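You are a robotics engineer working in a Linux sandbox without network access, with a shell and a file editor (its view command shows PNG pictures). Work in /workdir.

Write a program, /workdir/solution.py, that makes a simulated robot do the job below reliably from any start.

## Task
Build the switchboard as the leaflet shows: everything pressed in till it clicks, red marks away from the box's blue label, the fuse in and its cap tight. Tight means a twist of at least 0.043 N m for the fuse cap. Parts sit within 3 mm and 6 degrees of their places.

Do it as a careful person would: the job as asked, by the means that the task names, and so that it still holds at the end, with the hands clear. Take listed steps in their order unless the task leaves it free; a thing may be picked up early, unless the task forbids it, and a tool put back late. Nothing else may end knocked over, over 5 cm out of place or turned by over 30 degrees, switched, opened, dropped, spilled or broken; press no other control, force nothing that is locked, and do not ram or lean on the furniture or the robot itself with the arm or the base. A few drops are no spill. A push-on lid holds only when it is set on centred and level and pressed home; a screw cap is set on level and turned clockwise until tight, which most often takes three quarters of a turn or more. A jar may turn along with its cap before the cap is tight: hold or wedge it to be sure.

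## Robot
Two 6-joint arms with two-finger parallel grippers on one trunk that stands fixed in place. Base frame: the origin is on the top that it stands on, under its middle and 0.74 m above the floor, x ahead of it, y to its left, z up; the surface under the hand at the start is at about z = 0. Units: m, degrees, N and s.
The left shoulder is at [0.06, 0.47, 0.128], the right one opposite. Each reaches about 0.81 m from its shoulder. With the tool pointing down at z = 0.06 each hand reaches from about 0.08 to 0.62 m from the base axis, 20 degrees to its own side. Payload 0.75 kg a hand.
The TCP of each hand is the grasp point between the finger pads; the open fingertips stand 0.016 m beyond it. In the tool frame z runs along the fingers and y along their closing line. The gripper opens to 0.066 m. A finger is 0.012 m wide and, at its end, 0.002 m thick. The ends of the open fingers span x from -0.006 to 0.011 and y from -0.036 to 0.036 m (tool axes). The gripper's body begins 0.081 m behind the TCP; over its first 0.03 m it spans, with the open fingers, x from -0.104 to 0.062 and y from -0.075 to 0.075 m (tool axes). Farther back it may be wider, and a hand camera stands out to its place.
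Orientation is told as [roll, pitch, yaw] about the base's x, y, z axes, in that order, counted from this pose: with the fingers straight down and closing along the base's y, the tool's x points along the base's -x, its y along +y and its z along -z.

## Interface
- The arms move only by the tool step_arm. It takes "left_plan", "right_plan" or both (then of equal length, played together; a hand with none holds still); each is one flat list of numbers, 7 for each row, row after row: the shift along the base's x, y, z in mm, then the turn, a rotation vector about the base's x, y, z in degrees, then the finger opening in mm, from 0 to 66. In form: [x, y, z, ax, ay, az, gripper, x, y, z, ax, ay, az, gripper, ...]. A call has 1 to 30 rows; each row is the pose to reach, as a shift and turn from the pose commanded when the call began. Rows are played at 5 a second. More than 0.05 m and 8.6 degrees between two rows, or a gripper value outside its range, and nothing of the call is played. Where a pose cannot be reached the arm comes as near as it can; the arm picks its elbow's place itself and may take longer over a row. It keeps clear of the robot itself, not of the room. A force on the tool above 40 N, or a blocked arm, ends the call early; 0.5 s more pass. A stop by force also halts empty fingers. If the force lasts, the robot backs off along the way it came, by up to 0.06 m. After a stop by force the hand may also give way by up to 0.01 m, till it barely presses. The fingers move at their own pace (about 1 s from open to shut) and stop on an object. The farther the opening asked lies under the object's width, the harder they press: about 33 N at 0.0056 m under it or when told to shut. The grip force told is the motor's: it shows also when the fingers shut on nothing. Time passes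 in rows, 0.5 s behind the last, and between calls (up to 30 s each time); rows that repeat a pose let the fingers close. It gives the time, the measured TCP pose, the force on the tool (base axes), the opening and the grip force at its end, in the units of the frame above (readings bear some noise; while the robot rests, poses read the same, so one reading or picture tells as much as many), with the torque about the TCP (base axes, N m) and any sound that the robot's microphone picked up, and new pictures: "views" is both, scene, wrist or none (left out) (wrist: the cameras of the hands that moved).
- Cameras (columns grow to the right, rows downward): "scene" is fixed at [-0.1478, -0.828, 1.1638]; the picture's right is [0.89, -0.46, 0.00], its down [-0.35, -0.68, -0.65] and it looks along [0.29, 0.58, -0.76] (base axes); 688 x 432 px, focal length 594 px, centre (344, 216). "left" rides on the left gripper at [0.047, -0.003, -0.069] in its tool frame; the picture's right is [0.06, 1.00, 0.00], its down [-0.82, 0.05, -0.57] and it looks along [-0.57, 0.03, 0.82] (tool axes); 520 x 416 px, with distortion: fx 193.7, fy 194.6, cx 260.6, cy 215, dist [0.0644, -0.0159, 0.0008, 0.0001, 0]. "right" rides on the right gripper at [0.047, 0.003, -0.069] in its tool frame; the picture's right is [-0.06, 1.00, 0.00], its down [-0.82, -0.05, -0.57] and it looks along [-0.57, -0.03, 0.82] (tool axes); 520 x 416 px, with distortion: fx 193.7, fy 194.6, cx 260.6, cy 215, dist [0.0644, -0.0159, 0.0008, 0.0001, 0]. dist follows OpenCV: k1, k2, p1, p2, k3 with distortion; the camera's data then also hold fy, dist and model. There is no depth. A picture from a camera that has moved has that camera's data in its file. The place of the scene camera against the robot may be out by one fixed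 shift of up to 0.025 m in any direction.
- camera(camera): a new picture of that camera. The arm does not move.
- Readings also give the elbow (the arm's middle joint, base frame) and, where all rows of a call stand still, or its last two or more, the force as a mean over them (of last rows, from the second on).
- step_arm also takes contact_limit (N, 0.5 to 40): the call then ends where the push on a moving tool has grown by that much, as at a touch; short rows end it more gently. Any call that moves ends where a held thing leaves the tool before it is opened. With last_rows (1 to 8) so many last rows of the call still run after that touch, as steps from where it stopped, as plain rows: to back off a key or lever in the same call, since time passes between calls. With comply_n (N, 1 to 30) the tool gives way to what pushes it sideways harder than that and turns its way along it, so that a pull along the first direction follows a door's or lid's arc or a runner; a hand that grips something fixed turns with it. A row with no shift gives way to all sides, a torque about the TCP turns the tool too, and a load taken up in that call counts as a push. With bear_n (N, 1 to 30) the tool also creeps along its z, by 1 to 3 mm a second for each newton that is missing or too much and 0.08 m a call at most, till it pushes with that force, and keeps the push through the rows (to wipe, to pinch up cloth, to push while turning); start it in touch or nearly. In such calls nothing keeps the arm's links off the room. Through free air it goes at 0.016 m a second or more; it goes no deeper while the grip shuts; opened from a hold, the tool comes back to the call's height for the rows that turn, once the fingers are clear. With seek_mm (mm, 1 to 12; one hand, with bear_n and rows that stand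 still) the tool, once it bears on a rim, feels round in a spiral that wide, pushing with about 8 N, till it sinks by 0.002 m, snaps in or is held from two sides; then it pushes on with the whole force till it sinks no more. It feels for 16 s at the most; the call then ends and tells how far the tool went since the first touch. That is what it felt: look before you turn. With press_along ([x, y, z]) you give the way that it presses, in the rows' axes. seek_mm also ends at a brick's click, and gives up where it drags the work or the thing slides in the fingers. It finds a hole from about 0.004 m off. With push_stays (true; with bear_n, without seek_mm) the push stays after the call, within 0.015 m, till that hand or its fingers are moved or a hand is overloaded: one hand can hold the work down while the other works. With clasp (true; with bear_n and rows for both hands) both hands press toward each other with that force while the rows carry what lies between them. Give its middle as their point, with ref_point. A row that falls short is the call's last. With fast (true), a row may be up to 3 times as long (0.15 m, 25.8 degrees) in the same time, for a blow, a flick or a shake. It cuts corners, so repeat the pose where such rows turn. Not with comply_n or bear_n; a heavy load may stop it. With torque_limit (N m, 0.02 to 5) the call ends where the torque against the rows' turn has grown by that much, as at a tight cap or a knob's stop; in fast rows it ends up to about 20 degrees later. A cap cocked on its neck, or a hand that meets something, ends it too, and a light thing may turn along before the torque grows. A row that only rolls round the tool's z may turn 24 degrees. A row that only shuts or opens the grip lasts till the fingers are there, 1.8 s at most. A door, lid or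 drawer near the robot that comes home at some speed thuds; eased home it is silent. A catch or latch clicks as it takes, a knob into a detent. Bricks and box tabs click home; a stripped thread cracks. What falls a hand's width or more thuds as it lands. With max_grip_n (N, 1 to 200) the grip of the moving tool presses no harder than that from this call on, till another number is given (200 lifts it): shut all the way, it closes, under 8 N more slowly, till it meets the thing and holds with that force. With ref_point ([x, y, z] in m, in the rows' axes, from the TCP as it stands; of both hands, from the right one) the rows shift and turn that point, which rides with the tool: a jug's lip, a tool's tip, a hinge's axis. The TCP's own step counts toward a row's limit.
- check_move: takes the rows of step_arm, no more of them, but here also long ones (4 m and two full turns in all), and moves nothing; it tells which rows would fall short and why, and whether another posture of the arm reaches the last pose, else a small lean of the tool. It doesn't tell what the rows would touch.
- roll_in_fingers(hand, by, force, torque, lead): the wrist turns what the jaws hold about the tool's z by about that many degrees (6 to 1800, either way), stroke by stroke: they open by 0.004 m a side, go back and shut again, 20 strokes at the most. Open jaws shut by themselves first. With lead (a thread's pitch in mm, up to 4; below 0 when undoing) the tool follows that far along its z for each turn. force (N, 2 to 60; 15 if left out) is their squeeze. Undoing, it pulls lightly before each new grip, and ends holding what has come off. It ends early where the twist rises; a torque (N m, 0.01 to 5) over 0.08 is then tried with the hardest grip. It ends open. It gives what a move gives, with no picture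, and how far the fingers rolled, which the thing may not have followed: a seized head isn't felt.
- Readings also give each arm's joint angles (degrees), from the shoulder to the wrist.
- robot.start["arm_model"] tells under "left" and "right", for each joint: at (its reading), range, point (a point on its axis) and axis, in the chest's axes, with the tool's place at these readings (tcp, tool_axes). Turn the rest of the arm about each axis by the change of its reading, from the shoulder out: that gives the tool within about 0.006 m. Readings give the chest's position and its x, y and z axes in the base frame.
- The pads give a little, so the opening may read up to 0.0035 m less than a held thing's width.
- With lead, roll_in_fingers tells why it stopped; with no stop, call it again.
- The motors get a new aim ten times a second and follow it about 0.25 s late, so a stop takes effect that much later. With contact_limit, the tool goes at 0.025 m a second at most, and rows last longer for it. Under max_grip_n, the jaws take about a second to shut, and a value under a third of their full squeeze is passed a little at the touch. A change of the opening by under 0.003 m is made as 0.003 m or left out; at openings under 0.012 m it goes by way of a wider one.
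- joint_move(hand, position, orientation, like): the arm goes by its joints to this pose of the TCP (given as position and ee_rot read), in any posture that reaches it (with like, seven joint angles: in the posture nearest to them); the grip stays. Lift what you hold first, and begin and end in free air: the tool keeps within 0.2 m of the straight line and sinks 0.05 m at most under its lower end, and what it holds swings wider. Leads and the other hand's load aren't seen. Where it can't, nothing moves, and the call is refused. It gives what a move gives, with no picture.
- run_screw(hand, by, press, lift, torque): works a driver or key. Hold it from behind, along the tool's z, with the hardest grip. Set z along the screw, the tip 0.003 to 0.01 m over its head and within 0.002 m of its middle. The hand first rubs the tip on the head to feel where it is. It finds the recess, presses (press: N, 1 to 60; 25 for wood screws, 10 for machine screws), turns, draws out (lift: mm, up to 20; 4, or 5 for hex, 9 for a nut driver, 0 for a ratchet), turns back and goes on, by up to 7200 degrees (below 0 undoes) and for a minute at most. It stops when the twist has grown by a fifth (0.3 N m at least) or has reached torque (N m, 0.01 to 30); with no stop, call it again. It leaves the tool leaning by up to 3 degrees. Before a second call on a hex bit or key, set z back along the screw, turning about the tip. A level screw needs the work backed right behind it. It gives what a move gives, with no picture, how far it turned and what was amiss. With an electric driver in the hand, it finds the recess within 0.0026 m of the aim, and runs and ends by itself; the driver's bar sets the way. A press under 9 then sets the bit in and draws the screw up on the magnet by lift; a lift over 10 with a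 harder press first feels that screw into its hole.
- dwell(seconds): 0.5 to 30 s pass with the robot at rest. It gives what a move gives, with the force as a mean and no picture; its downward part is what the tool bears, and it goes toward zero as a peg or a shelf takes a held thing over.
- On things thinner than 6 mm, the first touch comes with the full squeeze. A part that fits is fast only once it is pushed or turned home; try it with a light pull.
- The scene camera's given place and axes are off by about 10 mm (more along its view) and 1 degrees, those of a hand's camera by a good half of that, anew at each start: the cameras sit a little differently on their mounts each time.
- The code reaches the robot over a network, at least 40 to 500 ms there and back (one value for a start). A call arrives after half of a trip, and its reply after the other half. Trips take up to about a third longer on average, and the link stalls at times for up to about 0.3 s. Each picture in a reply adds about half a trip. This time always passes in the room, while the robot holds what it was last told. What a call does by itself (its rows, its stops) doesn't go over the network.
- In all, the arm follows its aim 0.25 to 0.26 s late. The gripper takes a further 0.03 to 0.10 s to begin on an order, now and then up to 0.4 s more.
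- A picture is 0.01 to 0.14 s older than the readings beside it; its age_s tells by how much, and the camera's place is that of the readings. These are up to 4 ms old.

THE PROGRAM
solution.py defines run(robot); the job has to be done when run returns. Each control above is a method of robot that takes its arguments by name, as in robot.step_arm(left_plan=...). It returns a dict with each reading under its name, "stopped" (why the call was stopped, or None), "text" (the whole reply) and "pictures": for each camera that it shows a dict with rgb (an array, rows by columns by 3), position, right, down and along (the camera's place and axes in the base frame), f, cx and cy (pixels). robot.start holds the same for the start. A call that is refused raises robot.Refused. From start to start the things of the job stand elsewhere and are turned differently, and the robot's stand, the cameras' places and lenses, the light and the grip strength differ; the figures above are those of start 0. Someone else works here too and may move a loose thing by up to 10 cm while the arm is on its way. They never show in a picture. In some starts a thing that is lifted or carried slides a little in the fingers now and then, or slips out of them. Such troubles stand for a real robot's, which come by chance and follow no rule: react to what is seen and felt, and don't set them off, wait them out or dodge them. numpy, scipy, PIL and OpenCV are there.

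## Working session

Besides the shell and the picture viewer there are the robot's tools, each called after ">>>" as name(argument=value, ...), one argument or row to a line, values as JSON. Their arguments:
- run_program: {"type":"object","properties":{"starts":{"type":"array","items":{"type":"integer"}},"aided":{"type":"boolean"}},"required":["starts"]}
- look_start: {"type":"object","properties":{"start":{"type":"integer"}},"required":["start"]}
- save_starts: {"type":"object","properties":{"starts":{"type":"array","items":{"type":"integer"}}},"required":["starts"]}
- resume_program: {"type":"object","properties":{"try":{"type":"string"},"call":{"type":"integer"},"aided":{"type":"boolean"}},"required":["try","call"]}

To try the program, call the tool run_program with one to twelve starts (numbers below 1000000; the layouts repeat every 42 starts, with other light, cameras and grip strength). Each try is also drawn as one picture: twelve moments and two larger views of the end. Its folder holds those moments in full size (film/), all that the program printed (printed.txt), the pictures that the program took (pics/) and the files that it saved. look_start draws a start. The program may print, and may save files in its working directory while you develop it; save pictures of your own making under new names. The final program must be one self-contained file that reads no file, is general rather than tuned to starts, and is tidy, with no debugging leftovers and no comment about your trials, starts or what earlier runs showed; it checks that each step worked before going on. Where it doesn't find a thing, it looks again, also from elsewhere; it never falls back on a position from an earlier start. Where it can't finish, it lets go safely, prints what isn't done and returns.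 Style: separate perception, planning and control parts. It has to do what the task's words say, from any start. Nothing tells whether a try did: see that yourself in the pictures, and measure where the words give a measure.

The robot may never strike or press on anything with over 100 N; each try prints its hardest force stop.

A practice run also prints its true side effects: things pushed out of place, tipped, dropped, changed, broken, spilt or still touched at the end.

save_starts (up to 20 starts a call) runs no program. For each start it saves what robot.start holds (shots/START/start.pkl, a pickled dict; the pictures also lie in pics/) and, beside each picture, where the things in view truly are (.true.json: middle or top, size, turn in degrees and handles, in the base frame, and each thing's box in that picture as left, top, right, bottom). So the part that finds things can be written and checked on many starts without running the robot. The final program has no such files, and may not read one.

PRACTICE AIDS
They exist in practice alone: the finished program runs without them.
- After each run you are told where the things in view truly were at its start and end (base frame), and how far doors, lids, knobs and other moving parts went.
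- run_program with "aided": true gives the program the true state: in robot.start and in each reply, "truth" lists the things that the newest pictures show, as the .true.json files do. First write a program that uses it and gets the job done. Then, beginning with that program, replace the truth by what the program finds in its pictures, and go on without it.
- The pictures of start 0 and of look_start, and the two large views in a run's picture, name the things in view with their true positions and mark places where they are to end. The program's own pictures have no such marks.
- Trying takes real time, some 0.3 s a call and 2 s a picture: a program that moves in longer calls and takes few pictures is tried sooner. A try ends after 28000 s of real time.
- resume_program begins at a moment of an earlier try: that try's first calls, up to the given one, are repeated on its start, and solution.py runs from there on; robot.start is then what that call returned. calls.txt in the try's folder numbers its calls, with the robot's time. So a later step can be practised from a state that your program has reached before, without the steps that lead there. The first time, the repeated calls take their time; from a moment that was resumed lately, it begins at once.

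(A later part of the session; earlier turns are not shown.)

View /workdir/dev/m1.png

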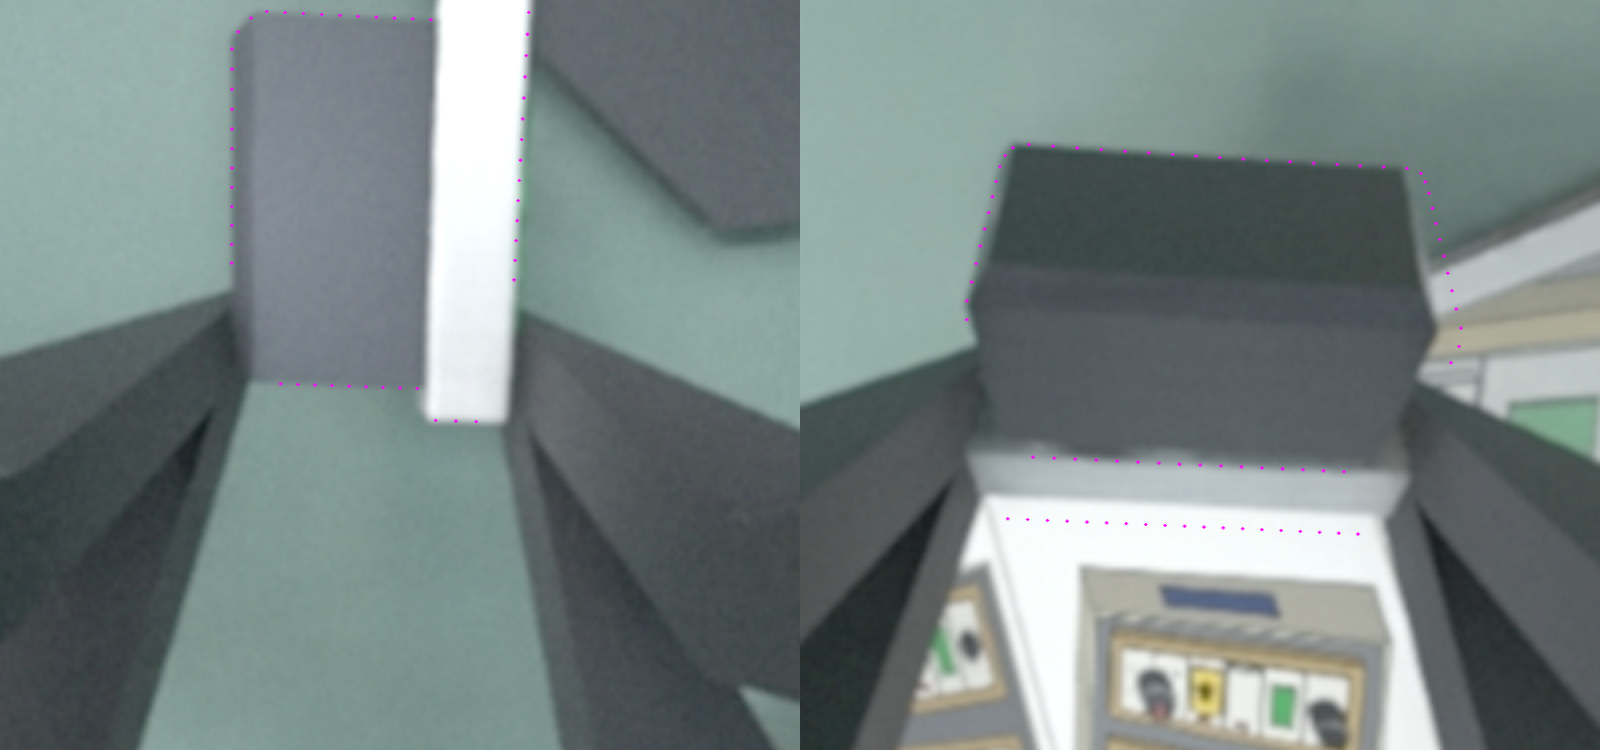

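```bash
cd /workdir; grep -E "plan|insert|False|SLID|let go|route|stroke|SEATED" runs/032_start107/notes.txt | cut -c1-150 | sed -n '1,200p' | grep -v "1 1$" | head -120; grep twist runs/032_start107/notes.txt | awk 'NR%6==0' | head -20;  grep twist runs/032_start107/notes.txt | tail -5
```

```text
[68 p32]    measure fuse cap False score 1.00 len 24 in 0.83 shown 1.00 d [ 0.24  0.89 -0.02  0.03 -0.04 -0.68]
[71 p33]   plan switch 17.91 [('l', 0, 32, 1.0), ('l', 34, 52, 1.5), ('r', 34, 15, 0.1), ('r', 1, 14, 3.3)] 12 4
[79 p36]   plan switch 11.05 [('l', 50, 53, 1.7), ('r', 50, 15, 0.1), ('r', 1, 14, 3.3)] 11 3
[87 p38]   plan switch 9.42 [('r', 0, 14, 0.1), ('r', 1, 15, 3.3)] 2 2
[114 p43]   insert [0. 0. 0.] [ 0.05 -0.64  0.62  0.    0.06  0.04]
[115 p44]   inserted [-0.01 -0.67  0.74 -0.12 -0.02  0.06]
[115 p44]   let go at 5.74
[132 p46]   SEATED switch True [ 0.01  0.04  0.09 -0.05  0.05 -0.11]
[133 p46]   plan socket 8.39 [('r', 0, 7, 0.0), ('r', 1, 7, 2.4)] 2 2
[145 p50]    SLID socket 0.07 0.80 [ 1.   -0.07  4.   -0.08 -2.66  0.04]
[154 p51]   insert [0. 0. 0.] [ 0.36  0.59  0.23  0.26 -0.27  0.02]
[155 p52]   inserted [ 0.01  0.34  0.44  0.26 -0.05  0.05]
[155 p52]   let go at 5.44
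[171 p54]   SEATED socket True [-0.01 -0.09  0.28  0.1  -0.   -0.05]
[179 p55]   plan switch 14.59 [('r', 0, 32, 0.5), ('r', 2, 52, 1.5), ('r', 2, 0, 0.0), ('r', 1, 0, 0.5)] 15 4
[191 p58]   plan switch 8.24 [('r', 2, 53, 1.7), ('r', 2, 0, 0.0), ('r', 1, 0, 0.5)] 14 3
[200 p60]   plan switch 6.58 [('r', 0, 6, 0.0), ('r', 1, 7, 0.6)] 2 2
[226 p65]   insert [0. 0. 0.] [ 0.47  0.15  0.4   0.02  0.01 -0.18]
[227 p66]   inserted [ 0.01  0.22  0.42 -0.01  0.06  0.02]
[227 p66]   let go at 5.42
[243 p68]   SEATED switch True [ 0.01  0.09  0.02 -0.13  0.06  0.03]
[243 p68]   plan socket 6.00 [('r', 0, 0, 0.0), ('r', 1, 0, 0.0)] 2 2
[263 p73]   insert [0. 0. 0.] [ 0.09  0.23 -0.   -0.04  0.03 -0.  ]
[264 p74]   inserted [ 0.23  0.09 -0.18 -0.04 -0.16  0.01]
[264 p74]   let go at 4.82
[280 p76]    measure block False score 0.96 len 106 in 0.10 shown 0.95 d [-0.87 -2.03 -1.38  0.43  0.03  0.34]
[280 p76]   SEATED socket True [-0.03 -0.05  0.23  0.13 -0.07 -0.18]
[282 p76]   plan fuse holder 18.50 [('r', 0, 32, 0.6), ('r', 6, 52, 1.5), ('l', 6, 22, 0.2), ('l', 1, 22, 3.4)] 18 4
[292 p79]   plan fuse holder 11.58 [('r', 2, 49, 1.2), ('l', 2, 22, 0.2), ('l', 1, 22, 3.4)] 2 3
[301 p81]   plan fuse holder 10.38 [('l', 0, 22, 0.2), ('l', 1, 22, 3.4)] 2 2
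[312 p84]    SLID fuse holder 0.77 0.95 [-0.78 -0.05  1.03 -0.13  3.05 -0.06]
[331 p86]   insert [0. 0. 0.] [-0.22 -0.05  0.02 -0.09  0.07  0.03]
[332 p87]   inserted [ 0.35 -0.18 -0.01 -0.1   0.13  0.07]
[332 p87]   let go at 4.99
[348 p89]   SEATED fuse holder True [ 0.03  0.08  0.32 -0.23  0.04  0.  ]
[356 p91]   plan pilot light 22.78 [('l', 0, 2, 0.0), ('l', 3, 2, 0.0), ('r', 3, 32, 0.5), ('r', 6, 52, 1.5), ('l', 6, 15, 0.1), ('l', 1, 15, 2.6)] 36
[369 p94]   plan pilot light 16.77 [('l', 3, 2, 0.0), ('r', 3, 32, 0.5), ('r', 8, 52, 1.5), ('l', 8, 15, 0.1), ('l', 1, 15, 2.6)] 33 5
[379 p96]   plan pilot light 16.80 [('r', 0, 32, 0.5), ('r', 6, 52, 1.5), ('l', 6, 15, 0.1), ('l', 1, 15, 2.6)] 16 4
[392 p99]   plan pilot light 10.56 [('r', 8, 53, 1.8), ('l', 8, 15, 0.1), ('l', 1, 15, 2.6)] 15 3
[401 p101]   plan pilot light 8.75 [('l', 0, 14, 0.1), ('l', 1, 15, 2.6)] 2 2
[414 p105]    SLID pilot light 0.03 0.95 [-1.62 -0.04  4.12 -0.07  4.15  0.17]
[414 p105]    measure bell push False score 0.41 len 113 in 0.96 shown 0.70 d [-0.62 -0.24 -0.01  0.47 -0.21  0.05]
[416 p106]    measure bell push False score 0.45 len 166 in 0.95 shown 0.79 d [ 1.04 -0.46 -0.22  0.43 -0.12 -0.  ]
[427 p106]   insert [0. 0. 0.] [ 2.14 -0.26 11.32 -0.76 -0.87 -0.24]
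[433 p107]    measure bell push False score 0.32 len 167 in 0.98 shown 0.73 d [-0.61  0.09  0.05  0.37 -0.3   0.02]
[433 p107]   inserted [ 3.39 -1.3  15.48 -0.52 -0.12  0.18]
[444 p107]   insert [0.  1.2 0. ] [ 2.18 -0.64 10.32 -0.43 -0.64  0.03]
[450 p108]    measure bell push False score 0.32 len 174 in 0.97 shown 0.75 d [-0.59 -0.03  0.03  0.35 -0.3   0.04]
[450 p108]   inserted [ 2.31 -0.42 11.74 -0.23  0.05  0.19]
[465 p108]   insert [-0.  -1.2 -0. ] [ 1.54  0.55 10.7  -0.65 -0.85  0.04]
[471 p109]    measure bell push False score 0.29 len 178 in 0.97 shown 0.78 d [-0.84  0.15  0.43  0.24 -0.26  0.08]
[471 p109]   inserted [ 1.91 -0.44 12.84 -0.24  0.1  -0.07]
[483 p109]   insert [1.6 0.  0. ] [-0.52 -1.01 15.88 -0.07 -0.32 -0.07]
[497 p109]   insert [-1.6 -0.  -0. ] [ 2.93 -1.35 10.56 -0.46 -0.6  -0.21]
[503 p110]    measure bell push False score 0.36 len 182 in 0.97 shown 0.78 d [-0.55  0.16  0.36  0.23 -0.18  0.14]
[503 p110]   inserted [ 2.07  0.41  9.07  0.14  0.5  -0.15]
[503 p110]   let go at 14.07
[521 p112]   SEATED pilot light True [ 0.1   0.01  0.19 -0.07  0.19  0.18]
[523 p112]   plan switch 15.29 [('l', 0, 32, 0.5), ('l', 2, 52, 1.5), ('l', 2, 7, 0.0), ('l', 1, 7, 1.2)] 17 4
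[535 p115]   plan switch 8.76 [('l', 2, 53, 1.5), ('l', 2, 7, 0.0), ('l', 1, 7, 1.2)] 16 3
[543 p117]   plan switch 7.23 [('l', 0, 7, 0.0), ('l', 1, 7, 1.2)] 2 2
[543 p117]   route [44.4, 30.3, 12.4, 186.6, 257.9, 367.2, 259.2]
[557 p122]    measure bell push False score 0.37 len 335 in 0.95 shown 1.00 d [-0.46  0.34  0.24  0.15 -0.33  0.16]
[566 p122]   insert [0. 0. 0.] [ 0.2  -0.16  0.9   0.01  0.   -0.11]
[567 p123]    measure bell push False score 0.34 len 357 in 0.94 shown 0.98 d [-0.31 -0.03 -0.21 -0.12 -0.1  -0.04]
[567 p123]   inserted [ 0.06 -0.29  0.94 -0.   -0.01 -0.09]
[567 p123]   let go at 5.94
[582 p125]   SEATED switch True [-0.04 -0.08 -0.57  0.14 -0.05  0.14]
[584 p125]   plan bell push 15.63 [('l', 0, 32, 1.5), ('l', 2, 52, 1.5), ('l', 2, 7, 0.0), ('l', 1, 7, 0.6)] 17 4
[596 p128]   plan bell push 8.46 [('l', 2, 53, 1.9), ('l', 2, 7, 0.0), ('l', 1, 7, 0.6)] 16 3
[605 p130]   plan bell push 6.60 [('l', 0, 6, 0.0), ('l', 1, 7, 0.6)] 2 2
[605 p130]   route [104.7, 87.5, 45.5, 248.9, 301.4, 442.0, 306.6]
[628 p135]   insert [0. 0. 0.] [ 0.38 -0.91 -2.16 -0.33  0.05  0.13]
[629 p136]   inserted [-0.28 -0.45 -2.16 -0.34 -0.03  0.12]
[629 p136]   let go at 6.84
[645 p138]   SEATED bell push True [-0.09 -0.1  -0.05  0.2  -0.15  0.01]
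[645 p138]   plan regulator 10.57 [('r', 0, 22, 0.3), ('r', 1, 22, 3.6)] 2 2
[670 p143]   insert [0. 0. 0.] [-0.37 -0.43 -0.74 -0.01  0.14 -0.04]
[671 p144]   inserted [-0.14 -0.07 -1.06  0.05  0.16  0.02]
[671 p144]   let go at 7.94
[686 p146]   SEATED regulator True [-0.04 -0.01  0.04  0.06 -0.08 -0.01]
[686 p146]   plan frame 7.39 [('r', 0, 7, 0.0), ('r', 1, 7, 0.4)] 2 2
[707 p151]   insert [0. 0. 0.] [ 0.49  0.03  1.54 -0.06 -0.06 -0.06]
[708 p152]   inserted [ 0.34  0.37  1.49 -0.01  0.01 -0.1 ]
[716 p153]   SEATED frame 0 1 [-0.03  0.09  0.3  -0.07 -0.05 -0.17]
[716 p153]   plan frame 7.55 [('l', 0, 7, 0.0), ('l', 1, 7, 0.5)] 2 2
[733 p158]    SLID frame 0.67 0.97 [ 2.57 -0.41 -0.92  0.15 -0.49  0.23]
[735 p159]    SLID frame 0.75 0.92 [-2.98 -0.02  0.01 -0.36  1.44 -0.58]
[744 p160]   insert [0. 0. 0.] [-0.74  0.49  9.4   0.14  0.37  0.31]
[756 p160]   insert [0.   1.56 0.  ] [-0.71  1.34 10.88 -0.09  0.16 -0.12]
[770 p160]   insert [-0.   -1.56 -0.  ] [-0.09 -0.31  2.03  0.12  0.06  0.25]
[771 p161]   inserted [-0.21  0.11  1.86  0.15 -0.05  0.17]
[780 p162]   SEATED frame 1 1 [-0.06 -0.01  0.44 -0.06  0.03  0.09]
[780 p162]   plan knob 7.59 [('r', 0, 14, 0.1), ('r', 1, 14, 1.5)] 2 2
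[804 p167]   insert [0. 0. 0.] [-0.27  0.13  0.29  0.03  0.06 -0.01]
[805 p168]    SLID knob 0.72 0.99 [-2.    0.08  2.    0.27  2.91 -1.04]
[805 p168]   inserted [-0.12  0.46 -2.18 -2.95  0.75  1.06]
[811 p169]   SEATED knob 1 [ 0.01  0.17 -1.68 -0.1   0.05 -0.07]
[811 p169]   plan fuse 12.13 [('r', 0, 29, 0.4), ('r', 1, 29, 5.7)] 2 2
[822 p173]    measure fuse False score 0.00 len 0 in 0.30 shown 0.69 d [0. 0. 0. 0. 0. 0.]
[834 p174]   insert [0. 0. 0.] [ 0.28  0.49 -0.89  0.08 -0.02  0.04]
[835 p175]   inserted [ 0.38 -0.09 -1.08  0.08  0.    0.15]
[838 p176]   SEATED fuse [-0.06  0.08  0.28 -0.12 -0.09 -0.  ]
[838 p176]   plan fuse cap 12.19 [('r', 0, 29, 0.4), ('r', 1, 29, 5.8)] 2 2
[851 p180]   stroke right 64 [ 0.13  0.49 -0.86]
[862 p182]   insert [0. 0. 0.] [-0.39 -0.44  1.09  0.1   0.35 -0.32]
[863 p183]   inserted [ 0.11 -0.27  1.1   0.25  0.34 -0.21]
[898 p188]    measure box False score 0.64 len 346 in 0.09 shown 0.06 d [-0.41 -0.22  0.07 -0.01  0.01 -0.31]
[905 p189]    measure box False score 0.59 len 329 in 0.06 shown 0.06 d [-0.26 -0.57  0.09 -0.    0.02 -0.68]
[912 p190]    measure box False score 0.81 len 354 in 0.08 shown 0.07 d [-0.29  0.67  0.03  0.01  0.01 -0.33]
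[915 p190]   stroke left 64 [ 0.25 -0.07 -0.97]
[972 p198]   stroke left 64 [ 0.25 -0.07 -0.97]
[1032 p207]   stroke left 64 [ 0.25 -0.07 -0.97]
[1088 p215]   stroke left 112 [ 0.38  0.05 -0.92]
[1192 p230]   stroke left 112 [ 0.38  0.05 -0.92]
[1288 p244]   stroke left 104 [ 0.38  0.05 -0.92]
[1382 p258]   stroke left 104 [ 0.38  0.05 -0.92]
[1464 p270]   stroke left 104 [ 0.38  0.05 -0.92]
[1559 p284]   stroke left 112 [ 0.38  0.05 -0.92]
[1587 p289]   SEATED cap 736 True [-0.03  0.06 -0.31  0.04 -0.08  0.  ]
[905 p189]    twist 48 0.02 0.01 0.13 box -0.00
[962 p197]    twist 104 0.00 0.01 0.06 box 0.10
[1015 p205]    twist 152 -0.01 0.01 0.06 box 0.20
[1071 p213]    twist 208 0.01 0.01 0.06 box 0.05
[1126 p221]    twist 256 -0.00 0.02 0.10 box -0.02
[1168 p227]    twist 304 -0.01 0.02 0.10 box 0.28
[1221 p235]    twist 352 0.01 0.01 0.10 box -0.15
[1264 p241]    twist 408 0.03 0.01 0.10 box 0.17
[1316 p249]    twist 456 0.02 0.01 0.10 box -0.05
[1358 p255]    twist 504 -0.01 0.01 0.10 box 0.13
[1410 p263]    twist 552 -0.01 0.01 0.10 box -0.14
[1454 p269]    twist 616 0.01 0.01 0.10 box 0.07
[1507 p277]    twist 664 -0.01 0.01 0.10 box -0.01
[1549 p283]    twist 712 0.04 0.01 0.10 box 0.10
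[1542 p282]    twist 704 0.02 0.01 0.10 box 0.17
[1549 p283]    twist 712 0.04 0.01 0.10 box 0.10
[1556 p284]    twist 720 0.07 0.01 0.10 box 0.04
[1576 p287]    twist 728 0.08 0.01 0.10 box 0.17
[1583 p288]    twist 736 0.22 0.01 0.10 box 0.38
```

```bash
cd /workdir; wc -l src/*; ls runs | tail -8; cat src/00_head.py src/10_geometry.py src/20_parts.py
```

```text
    20 src/00_head.py
   144 src/10_geometry.py
   151 src/20_parts.py
   340 src/30_vision.py
   424 src/35_world.py
   381 src/40_planning.py
   106 src/50_control.py
   425 src/55_skills.py
   199 src/60_job.py
  2190 total
028_start5
029_start5
030_start5
031_start5
032_start101
032_start107
032_start88
032_start96
"""Builds the switchboard of the leaflet with two soft arms and their hand cameras.

Lengths are in mm and angles in radians, except at the robot's interface. Poses are 4 x 4 matrices.
"""
import functools
import itertools

import cv2
import numpy as np
from scipy import ndimage
from scipy.optimize import least_squares
from scipy.spatial import ConvexHull
from scipy.spatial.transform import Rotation

DEG = np.pi / 180
X, Y, Z = np.eye(3)


class Trouble(Exception):
    """A step didn't work out."""
# ======================================================================================================
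# Geometry
# ======================================================================================================

def turn(vector):
    """Rotation matrices of rotation vectors."""
    vector = np.asarray(vector, float)
    return Rotation.from_rotvec(vector.reshape(-1, 3)).as_matrix().reshape(vector.shape + (3,))


def rotvec(matrix):
    return Rotation.from_matrix(matrix).as_rotvec()


def rigid(rotation=np.eye(3), place=(0, 0, 0)):
    pose = np.zeros(np.broadcast_shapes(np.shape(rotation)[:-2], np.shape(place)[:-1]) + (4, 4))
    pose[..., :3, :3], pose[..., :3, 3], pose[..., 3, 3] = rotation, place, 1
    return pose


def shift(vector):
    return rigid(place=vector)


def planar(x, y, yaw, z=0):
    x, y, yaw, z = np.broadcast_arrays(x, y, yaw, z)
    return rigid(turn(yaw[..., None] * Z), np.stack([x, y, z], -1))


def inverse(pose):
    back = np.swapaxes(pose[..., :3, :3], -1, -2)
    return rigid(back, -(back @ pose[..., :3, 3:])[..., 0])


def apply(pose, points):
    """Points (n x 3, or a single one) carried by a pose or by each of a stack of poses."""
    offset = pose[..., :3, 3] if np.ndim(points) == 1 else pose[..., None, :3, 3]
    return np.asarray(points, float) @ np.swapaxes(pose[..., :3, :3], -1, -2) + offset


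def twist(change):
    """The pose of a small change: a shift and a rotation vector."""
    change = np.asarray(change, float)
    return rigid(turn(change[..., 3:]), change[..., :3])


def untwist(pose):
    return np.concatenate([pose[..., :3, 3], rotvec(pose[..., :3, :3])], -1)


def adjoint(pose):
    """Takes a small change from a pose's own axes to its parent's."""
    rotation = pose[:3, :3]
    return np.block([[rotation, np.cross(pose[:3, 3], rotation.T).T], [np.zeros((3, 3)), rotation]])


def blend(first, last, shares):
    """Poses on the straight way between two."""
    shares = np.asarray(shares, float)[..., None]
    swing = rotvec(last[:3, :3] @ first[:3, :3].T)
    return rigid(turn(shares * swing) @ first[:3, :3], first[:3, 3] + shares * (last[:3, 3] - first[:3, 3]))


def norm(vectors):
    return np.sqrt(np.einsum('...i,...i', vectors, vectors))


def unit(vectors):
    return vectors / (norm(vectors)[..., None] + 1e-12)


def heading(vector):
    return np.arctan2(vector[..., 1], vector[..., 0])


def angle_between(first, second):
    return np.arccos(np.clip((unit(first) * unit(second)).sum(-1), -1, 1))


def lattice(*axes):
    return np.stack(np.meshgrid(*axes, indexing='ij'), -1).reshape(-1, len(axes)).astype(float)


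# ======================================================================================================
# The robot's build
# ======================================================================================================

HANDS = ('left', 'right')
SIDE = {'left': 1, 'right': -1}
SHOULDER = {hand: np.array([60, 470 * SIDE[hand], 128.0]) for hand in HANDS}
UPPER_ARM, FOREARM, HAND_LENGTH = np.array([59.45, 0, 300]), 300.0, 199.8
JOINT_RANGE = np.array([[-175, 175], [-104, 70], [2, 178], [-175, 175], [-105, 126], [-175, 175]]) * DEG
DOWN = np.diag([-1.0, 1, -1])
OPEN = 66.0

# Edges of a finger, told from the plane of its pad: the tip's two corners and the ways back from them.
TIP_FRONT, TIP_REAR = np.array([7.685, 0.254, 16.06]), np.array([-2.148, -0.157, 14.87])
EDGE_FRONT, EDGE_REAR = np.array([0.183, 0.485, -1]), np.array([-0.374, 0.105, -1])
TIP = np.array([2.8, 0, 15.5])
CAMERA_MOUNT = {
    hand: rigid(Rotation.from_matrix([[0.06 * s, -0.8168, -0.5738], [0.9982, 0.049 * s, 0.0342 * s],
                                      [0, -0.5748, 0.8183]]).as_matrix(), (46.8, -2.75 * s, -68.5))
    for hand, s in SIDE.items()}


def chain(hand, joints):
    """The tool's pose and the places of elbow and wrist at these joint angles."""
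    angle = np.moveaxis(np.asarray(joints, float), -1, 0)[..., None]
    roll = -SIDE[hand] * Z
    rotation = turn(angle[0] * roll) @ turn(angle[1] * Y)
    elbow = SHOULDER[hand] + rotation @ UPPER_ARM
    rotation = rotation @ turn(angle[2] * Y)
    wrist = elbow + rotation[..., 2] * FOREARM
    rotation = rotation @ turn(angle[3] * roll) @ turn(angle[4] * Y) @ turn(angle[5] * roll)
    return rigid(rotation, wrist + rotation[..., 2] * HAND_LENGTH), elbow, wrist


def solve_joints(hand, pose):
    """Joint angles, elbow up, for tool poses. Beyond its reach the arm is left straight."""
    sign, upper = -SIDE[hand], norm(UPPER_ARM)
    wrist = pose[..., :3, 3] - pose[..., :3, 2] * HAND_LENGTH - SHOULDER[hand]
    azimuth, crank = heading(wrist), np.arctan2(UPPER_ARM[0], UPPER_ARM[2])
    bend = np.arccos(np.clip((norm(wrist) ** 2 - upper ** 2 - FOREARM ** 2) / (2 * upper * FOREARM), -1, 1))
    lean = (np.arctan2(norm(wrist[..., :2]), wrist[..., 2])
            - np.arctan2(FOREARM * np.sin(bend), upper + FOREARM * np.cos(bend)))
    rest = turn(-(lean + bend)[..., None] * Y) @ turn(-azimuth[..., None] * Z) @ pose[..., :3, :3]
    return np.stack([sign * azimuth, lean - crank, bend + crank,
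                     sign * np.arctan2(rest[..., 1, 2], rest[..., 0, 2]),
                     np.arccos(np.clip(rest[..., 2, 2], -1, 1)),
                     sign * np.arctan2(rest[..., 2, 1], -rest[..., 2, 0])], -1)


def gravity_load(hand, joints):
    """The links' weight about each joint, in units of one link at 100 mm."""
    pose, elbow, wrist = chain(hand, joints)
    middles = [(SHOULDER[hand] + elbow) / 2, (elbow + wrist) / 2, wrist + 80 * pose[..., :3, 2]]
    across = turn(-SIDE[hand] * joints[..., :1] * Z)[..., 1]
    along = unit(wrist - elbow) * -SIDE[hand]
    pitch = (turn(joints[..., 3:4] * along) @ across[..., None])[..., 0]
    load = np.zeros(np.shape(joints))
    for joint, point, axis, first in ((1, SHOULDER[hand], across, 0), (2, elbow, across, 1),
                                      (3, wrist, along, 2), (4, wrist, pitch, 2)):
        load[..., joint] = sum((np.cross(m - point, -Z) * axis).sum(-1) for m in middles[first:]) / 100
    return load
# ======================================================================================================
# The parts, and where the leaflet puts them
# ======================================================================================================

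# Classes of pixels, and the paints of the parts: a class and a colour in a white-balanced picture.
TABLE, WHITE, DARK, SLATE, WARM, RED, GREEN = range(7)
PAINT = {'table': (TABLE, (85, 112, 106)), 'white': (WHITE, (165, 172, 176)), 'steel': (WHITE, (110, 125, 140)),
         'dark': (DARK, (46, 48, 56)), 'black': (DARK, (24, 24, 28)), 'slate': (SLATE, (95, 105, 122)),
         'tan': (WARM, (150, 135, 85)), 'wood': (WARM, (160, 125, 80)), 'yellow': (WARM, (140, 135, 40)),
         'red': (RED, (140, 40, 40)), 'green': (GREEN, (35, 120, 60))}

PITCH, ROW, PLATE_TOP = 22.5, 39.0, 40.0
BODY_HEIGHT, FACE_HEIGHT = 22.0, 31.0
NARROW = ('switch', 'fuse holder', 'pilot light', 'bell push')
WIDE = ('socket', 'regulator')


def cuboid(xs, ys, zs):
    return lattice(xs, ys, zs)


def rod(radius, zs, x=0, y=0, sides=16):
    angles = np.arange(sides) * 2 * np.pi / sides
    return np.array([(x + radius * np.cos(a), y + radius * np.sin(a), z) for z in zs for a in angles])


def both(half):
    return -half, half


class Shape:
    """A part as painted convex solids, with points along its edges and the ways in which it can rest."""

    def __init__(self, solids, rests, turns=1, spacing=2.0):
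        self.turns, self.paints = turns, [paint for paint, _ in solids]
        self.classes = np.array([PAINT[paint][0] for paint, _ in solids])
        self.colours = np.array([PAINT[paint][1] for paint, _ in solids], float)
        self.solids = [corners for _, corners in solids]
        self.corners = np.concatenate(self.solids)
        self.low, self.high = self.corners.min(0), self.corners.max(0)
        self.middle, self.radius = (self.low + self.high) / 2, norm(self.high - self.low) / 2
        self.rests = [self.resting(turn(np.array(rest) * DEG)) for rest in rests]
        planes, edges = [], []
        for corners in self.solids:
            hull = ConvexHull(corners)
            _, first, face = np.unique(hull.equations.round(4) + 0.0, axis=0, return_index=True, return_inverse=True)
            planes.append(hull.equations[first])
            for one, (triangle, neighbours) in enumerate(zip(hull.simplices, hull.neighbors)):
                for corner, other in enumerate(neighbours):
                    if other > one and face[one] != face[other]:
                        a, b = corners[np.delete(triangle, corner)]
                        count = max(1, round(norm(b - a) / spacing))
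                        edges += [(a + (b - a) * (k + 0.5) / count, (b - a) / count,
                                   hull.equations[one, :3], hull.equations[other, :3]) for k in range(count)]
        self.planes = np.concatenate(planes)
        self.owner = np.repeat(np.arange(len(planes)), [len(p) for p in planes])
        self.first_plane = np.searchsorted(self.owner, np.arange(len(planes)))
        edges = np.array(edges)
        self.points, self.steps, self.sides = edges[:, 0], edges[:, 1], edges[:, 2:]

    def resting(self, rotation):
        """The pose in which the part, turned so, lies on the table with its middle over the origin."""
        middle = rotation @ self.middle
        return rigid(rotation, (-middle[0], -middle[1], -(self.corners @ rotation[2]).min()))

    def cast(self, origin, rays):
        """For each ray: how far along it the part is met, on which solid, and the normal there."""
        slope = (self.planes[:, :3] @ rays.T).astype(np.float32)
        slope[slope == 0] = 1e-9
        depth = -(self.planes[:, :3] @ origin + self.planes[:, 3]).astype(np.float32)[:, None] / slope
        entries = np.where(slope < 0, depth, -np.inf)
        near = np.maximum.reduceat(entries, self.first_plane)
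        far = np.minimum.reduceat(np.where(slope > 0, depth, np.inf), self.first_plane)
        near[(near > far) | (near < 0)] = np.inf
        solid = near.argmin(0)
        face = np.where(self.owner[:, None] == solid, entries, -np.inf).argmax(0)
        return near.min(0), solid, self.planes[face, :3]

    def distance(self, points):
        """From the part's bounding box; below zero inside it."""
        beyond = np.abs(points - self.middle) - (self.high - self.low) / 2
        return norm(np.maximum(beyond, 0)) + np.maximum.reduce(list(np.moveaxis(beyond, -1, 0))).clip(max=0)


def box_shape():
    wall, slot, divider = 3, 19.45, 1.57
    x, y, plate = 88 - wall, 78 - wall, (PLATE_TOP - 12, PLATE_TOP)
    solids = [('white', cuboid(both(88), (s * y, s * 78), (0, PLATE_TOP))) for s in both(1)]
    solids += [('white', cuboid((s * x, s * 88), both(y), (0, PLATE_TOP))) for s in both(1)]
    solids += [('slate', cuboid(both(x), ys, plate)) for ys in ((-y, -ROW - slot), both(ROW - slot), (ROW + slot, y))]
    for row, cuts in ((ROW, (-2, 0, 1)), (-ROW, (-2, -1, 0, 1))):
        bars = [(s * x, s * (3 * PITCH - divider)) for s in both(1)]
        bars += [(cut * PITCH - divider, cut * PITCH + divider) for cut in cuts]
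        solids += [('slate', cuboid(xs, (row - slot, row + slot), plate)) for xs in bars]
    return Shape(solids + [('black', cuboid(both(x), both(y), (1, 15)))], [(0, 0, 0)], spacing=3.0)


def module_shape(wide, face, turns=1):
    body, cap = (20.5, 22.2) if wide else (9.3, 11.0)
    foot = cuboid(both(body - 2), both(17.1), [0])
    solids = [('dark', np.concatenate([foot, cuboid(both(body), both(19.1), (3, BODY_HEIGHT))])),
              ('white', cuboid(both(cap), both(22.5), (BODY_HEIGHT, FACE_HEIGHT)))]
    rests = [(0, 0, 0), (0, 85, 0), (0, -85, 0), (80, 0, 0), (-80, 0, 0), (0, 180, 0)]
    return Shape(solids + face, rests, turns)


def rocker(half, ys, proud):
    """A piece of the switch's sloping rocker."""
    return np.array([(x, y, z) for x in both(half) for y in ys for z in (30, 33.5 - 0.067 * y + proud)])


def frame_shape():
    """The frame's opening widens toward the bottom."""
    bars = [[cuboid(both(74), (s * (22.9 + flare), s * 29.3), zs), cuboid((s * (67.7 + flare), s * 74), both(25), zs)]
            for s in both(1) for flare, zs in ((0, (7, 8)), (2.1, [0]))]
    bars = [np.concatenate(pair) for upper, lower in (bars[:2], bars[2:]) for pair in zip(upper, lower)]
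    return Shape([('tan', bar) for bar in bars], [(0, 0, 0)], turns=2, spacing=3.0)


PRINT = (30, FACE_HEIGHT + 0.1)
ROUND_RESTS = [(0, 0, 0), (0, 90, 0), (0, 180, 0)]
SHAPES = {
    'box': box_shape(),
    'switch': module_shape(False, [('white', rocker(9.4, both(20.5), 0)), ('red', rocker(4, (15.6, 18.5), 0.1))]),
    'fuse holder': module_shape(False, [('dark', rod(5.9, (30, 35.2)))], turns=2),
    'pilot light': module_shape(False, [('green', cuboid(both(6.3), both(13.1), (30, 32)))], turns=2),
    'bell push': module_shape(False, [('yellow', cuboid(both(9), (-16.6, 13.4), (30, 33.3))),
                                      ('red', cuboid(both(3.8), (16.6, 19.5), PRINT))]),
    'socket': module_shape(True, [('red', cuboid(both(3.9), (18.1, 20.9), PRINT)),
                                  ('black', rod(4.1, PRINT, 0, 10.4, 10))]
                           + [('black', rod(2.7, PRINT, x, -11.6, 8)) for x in both(9.55)]),
    'regulator': module_shape(True, [('red', cuboid(both(3.9), (17.2, 20), PRINT)), ('steel', rod(3, (30, 40.5)))]),
    'frame': frame_shape(),
    'knob': Shape([('dark', rod(12.4, (0, 16))), ('red', cuboid(both(1.5), (1, 12), (15, 16.4)))], ROUND_RESTS),
    'fuse cap': Shape([('dark', rod(9.15, (0, 17.8)))], ROUND_RESTS, turns=12),
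    'fuse': Shape([('steel', rod(3, (0, 5), sides=12)), ('white', rod(3, (5, 27), sides=12)),
                   ('steel', rod(3, (27, 32), sides=12))], ROUND_RESTS[:2], turns=12, spacing=0.8),
    'block': Shape([('wood', cuboid(both(22), both(22), (0, 15.5)))], [(0, 0, 0)], turns=4),
}
FUSE_IN_BLOCK = shift(5 * Z)

# The modules in the leaflet's order, each with its middle in the box's frame. The blue label is at -y.
SLOTS = [(kind, shift((x * PITCH, y, PLATE_TOP - BODY_HEIGHT))) for kind, x, y in (
    ('switch', -2.5, ROW), ('socket', -1, ROW), ('switch', 0.5, ROW), ('socket', 2, ROW),
    ('fuse holder', -2.5, -ROW), ('pilot light', -1.5, -ROW), ('switch', -0.5, -ROW),
    ('bell push', 0.5, -ROW), ('regulator', 2, -ROW))]
FRAME_SEATS = [shift((0, y, PLATE_TOP)) for y in (ROW, -ROW)]
HOLDER, REGULATOR = 4, 8
# In their modules' frames: the seat of the knob and of the fuse cap, the fuse's seat, and the tops of neck and shaft.
FACE_SEAT, FUSE_SEAT, NECK_TOP, SHAFT_TOP = shift(FACE_HEIGHT * Z), shift(14 * Z), 35.2, 40.5
CAP_ON_NECK, CAP_PITCH = shift(33.5 * Z), 1.4
```

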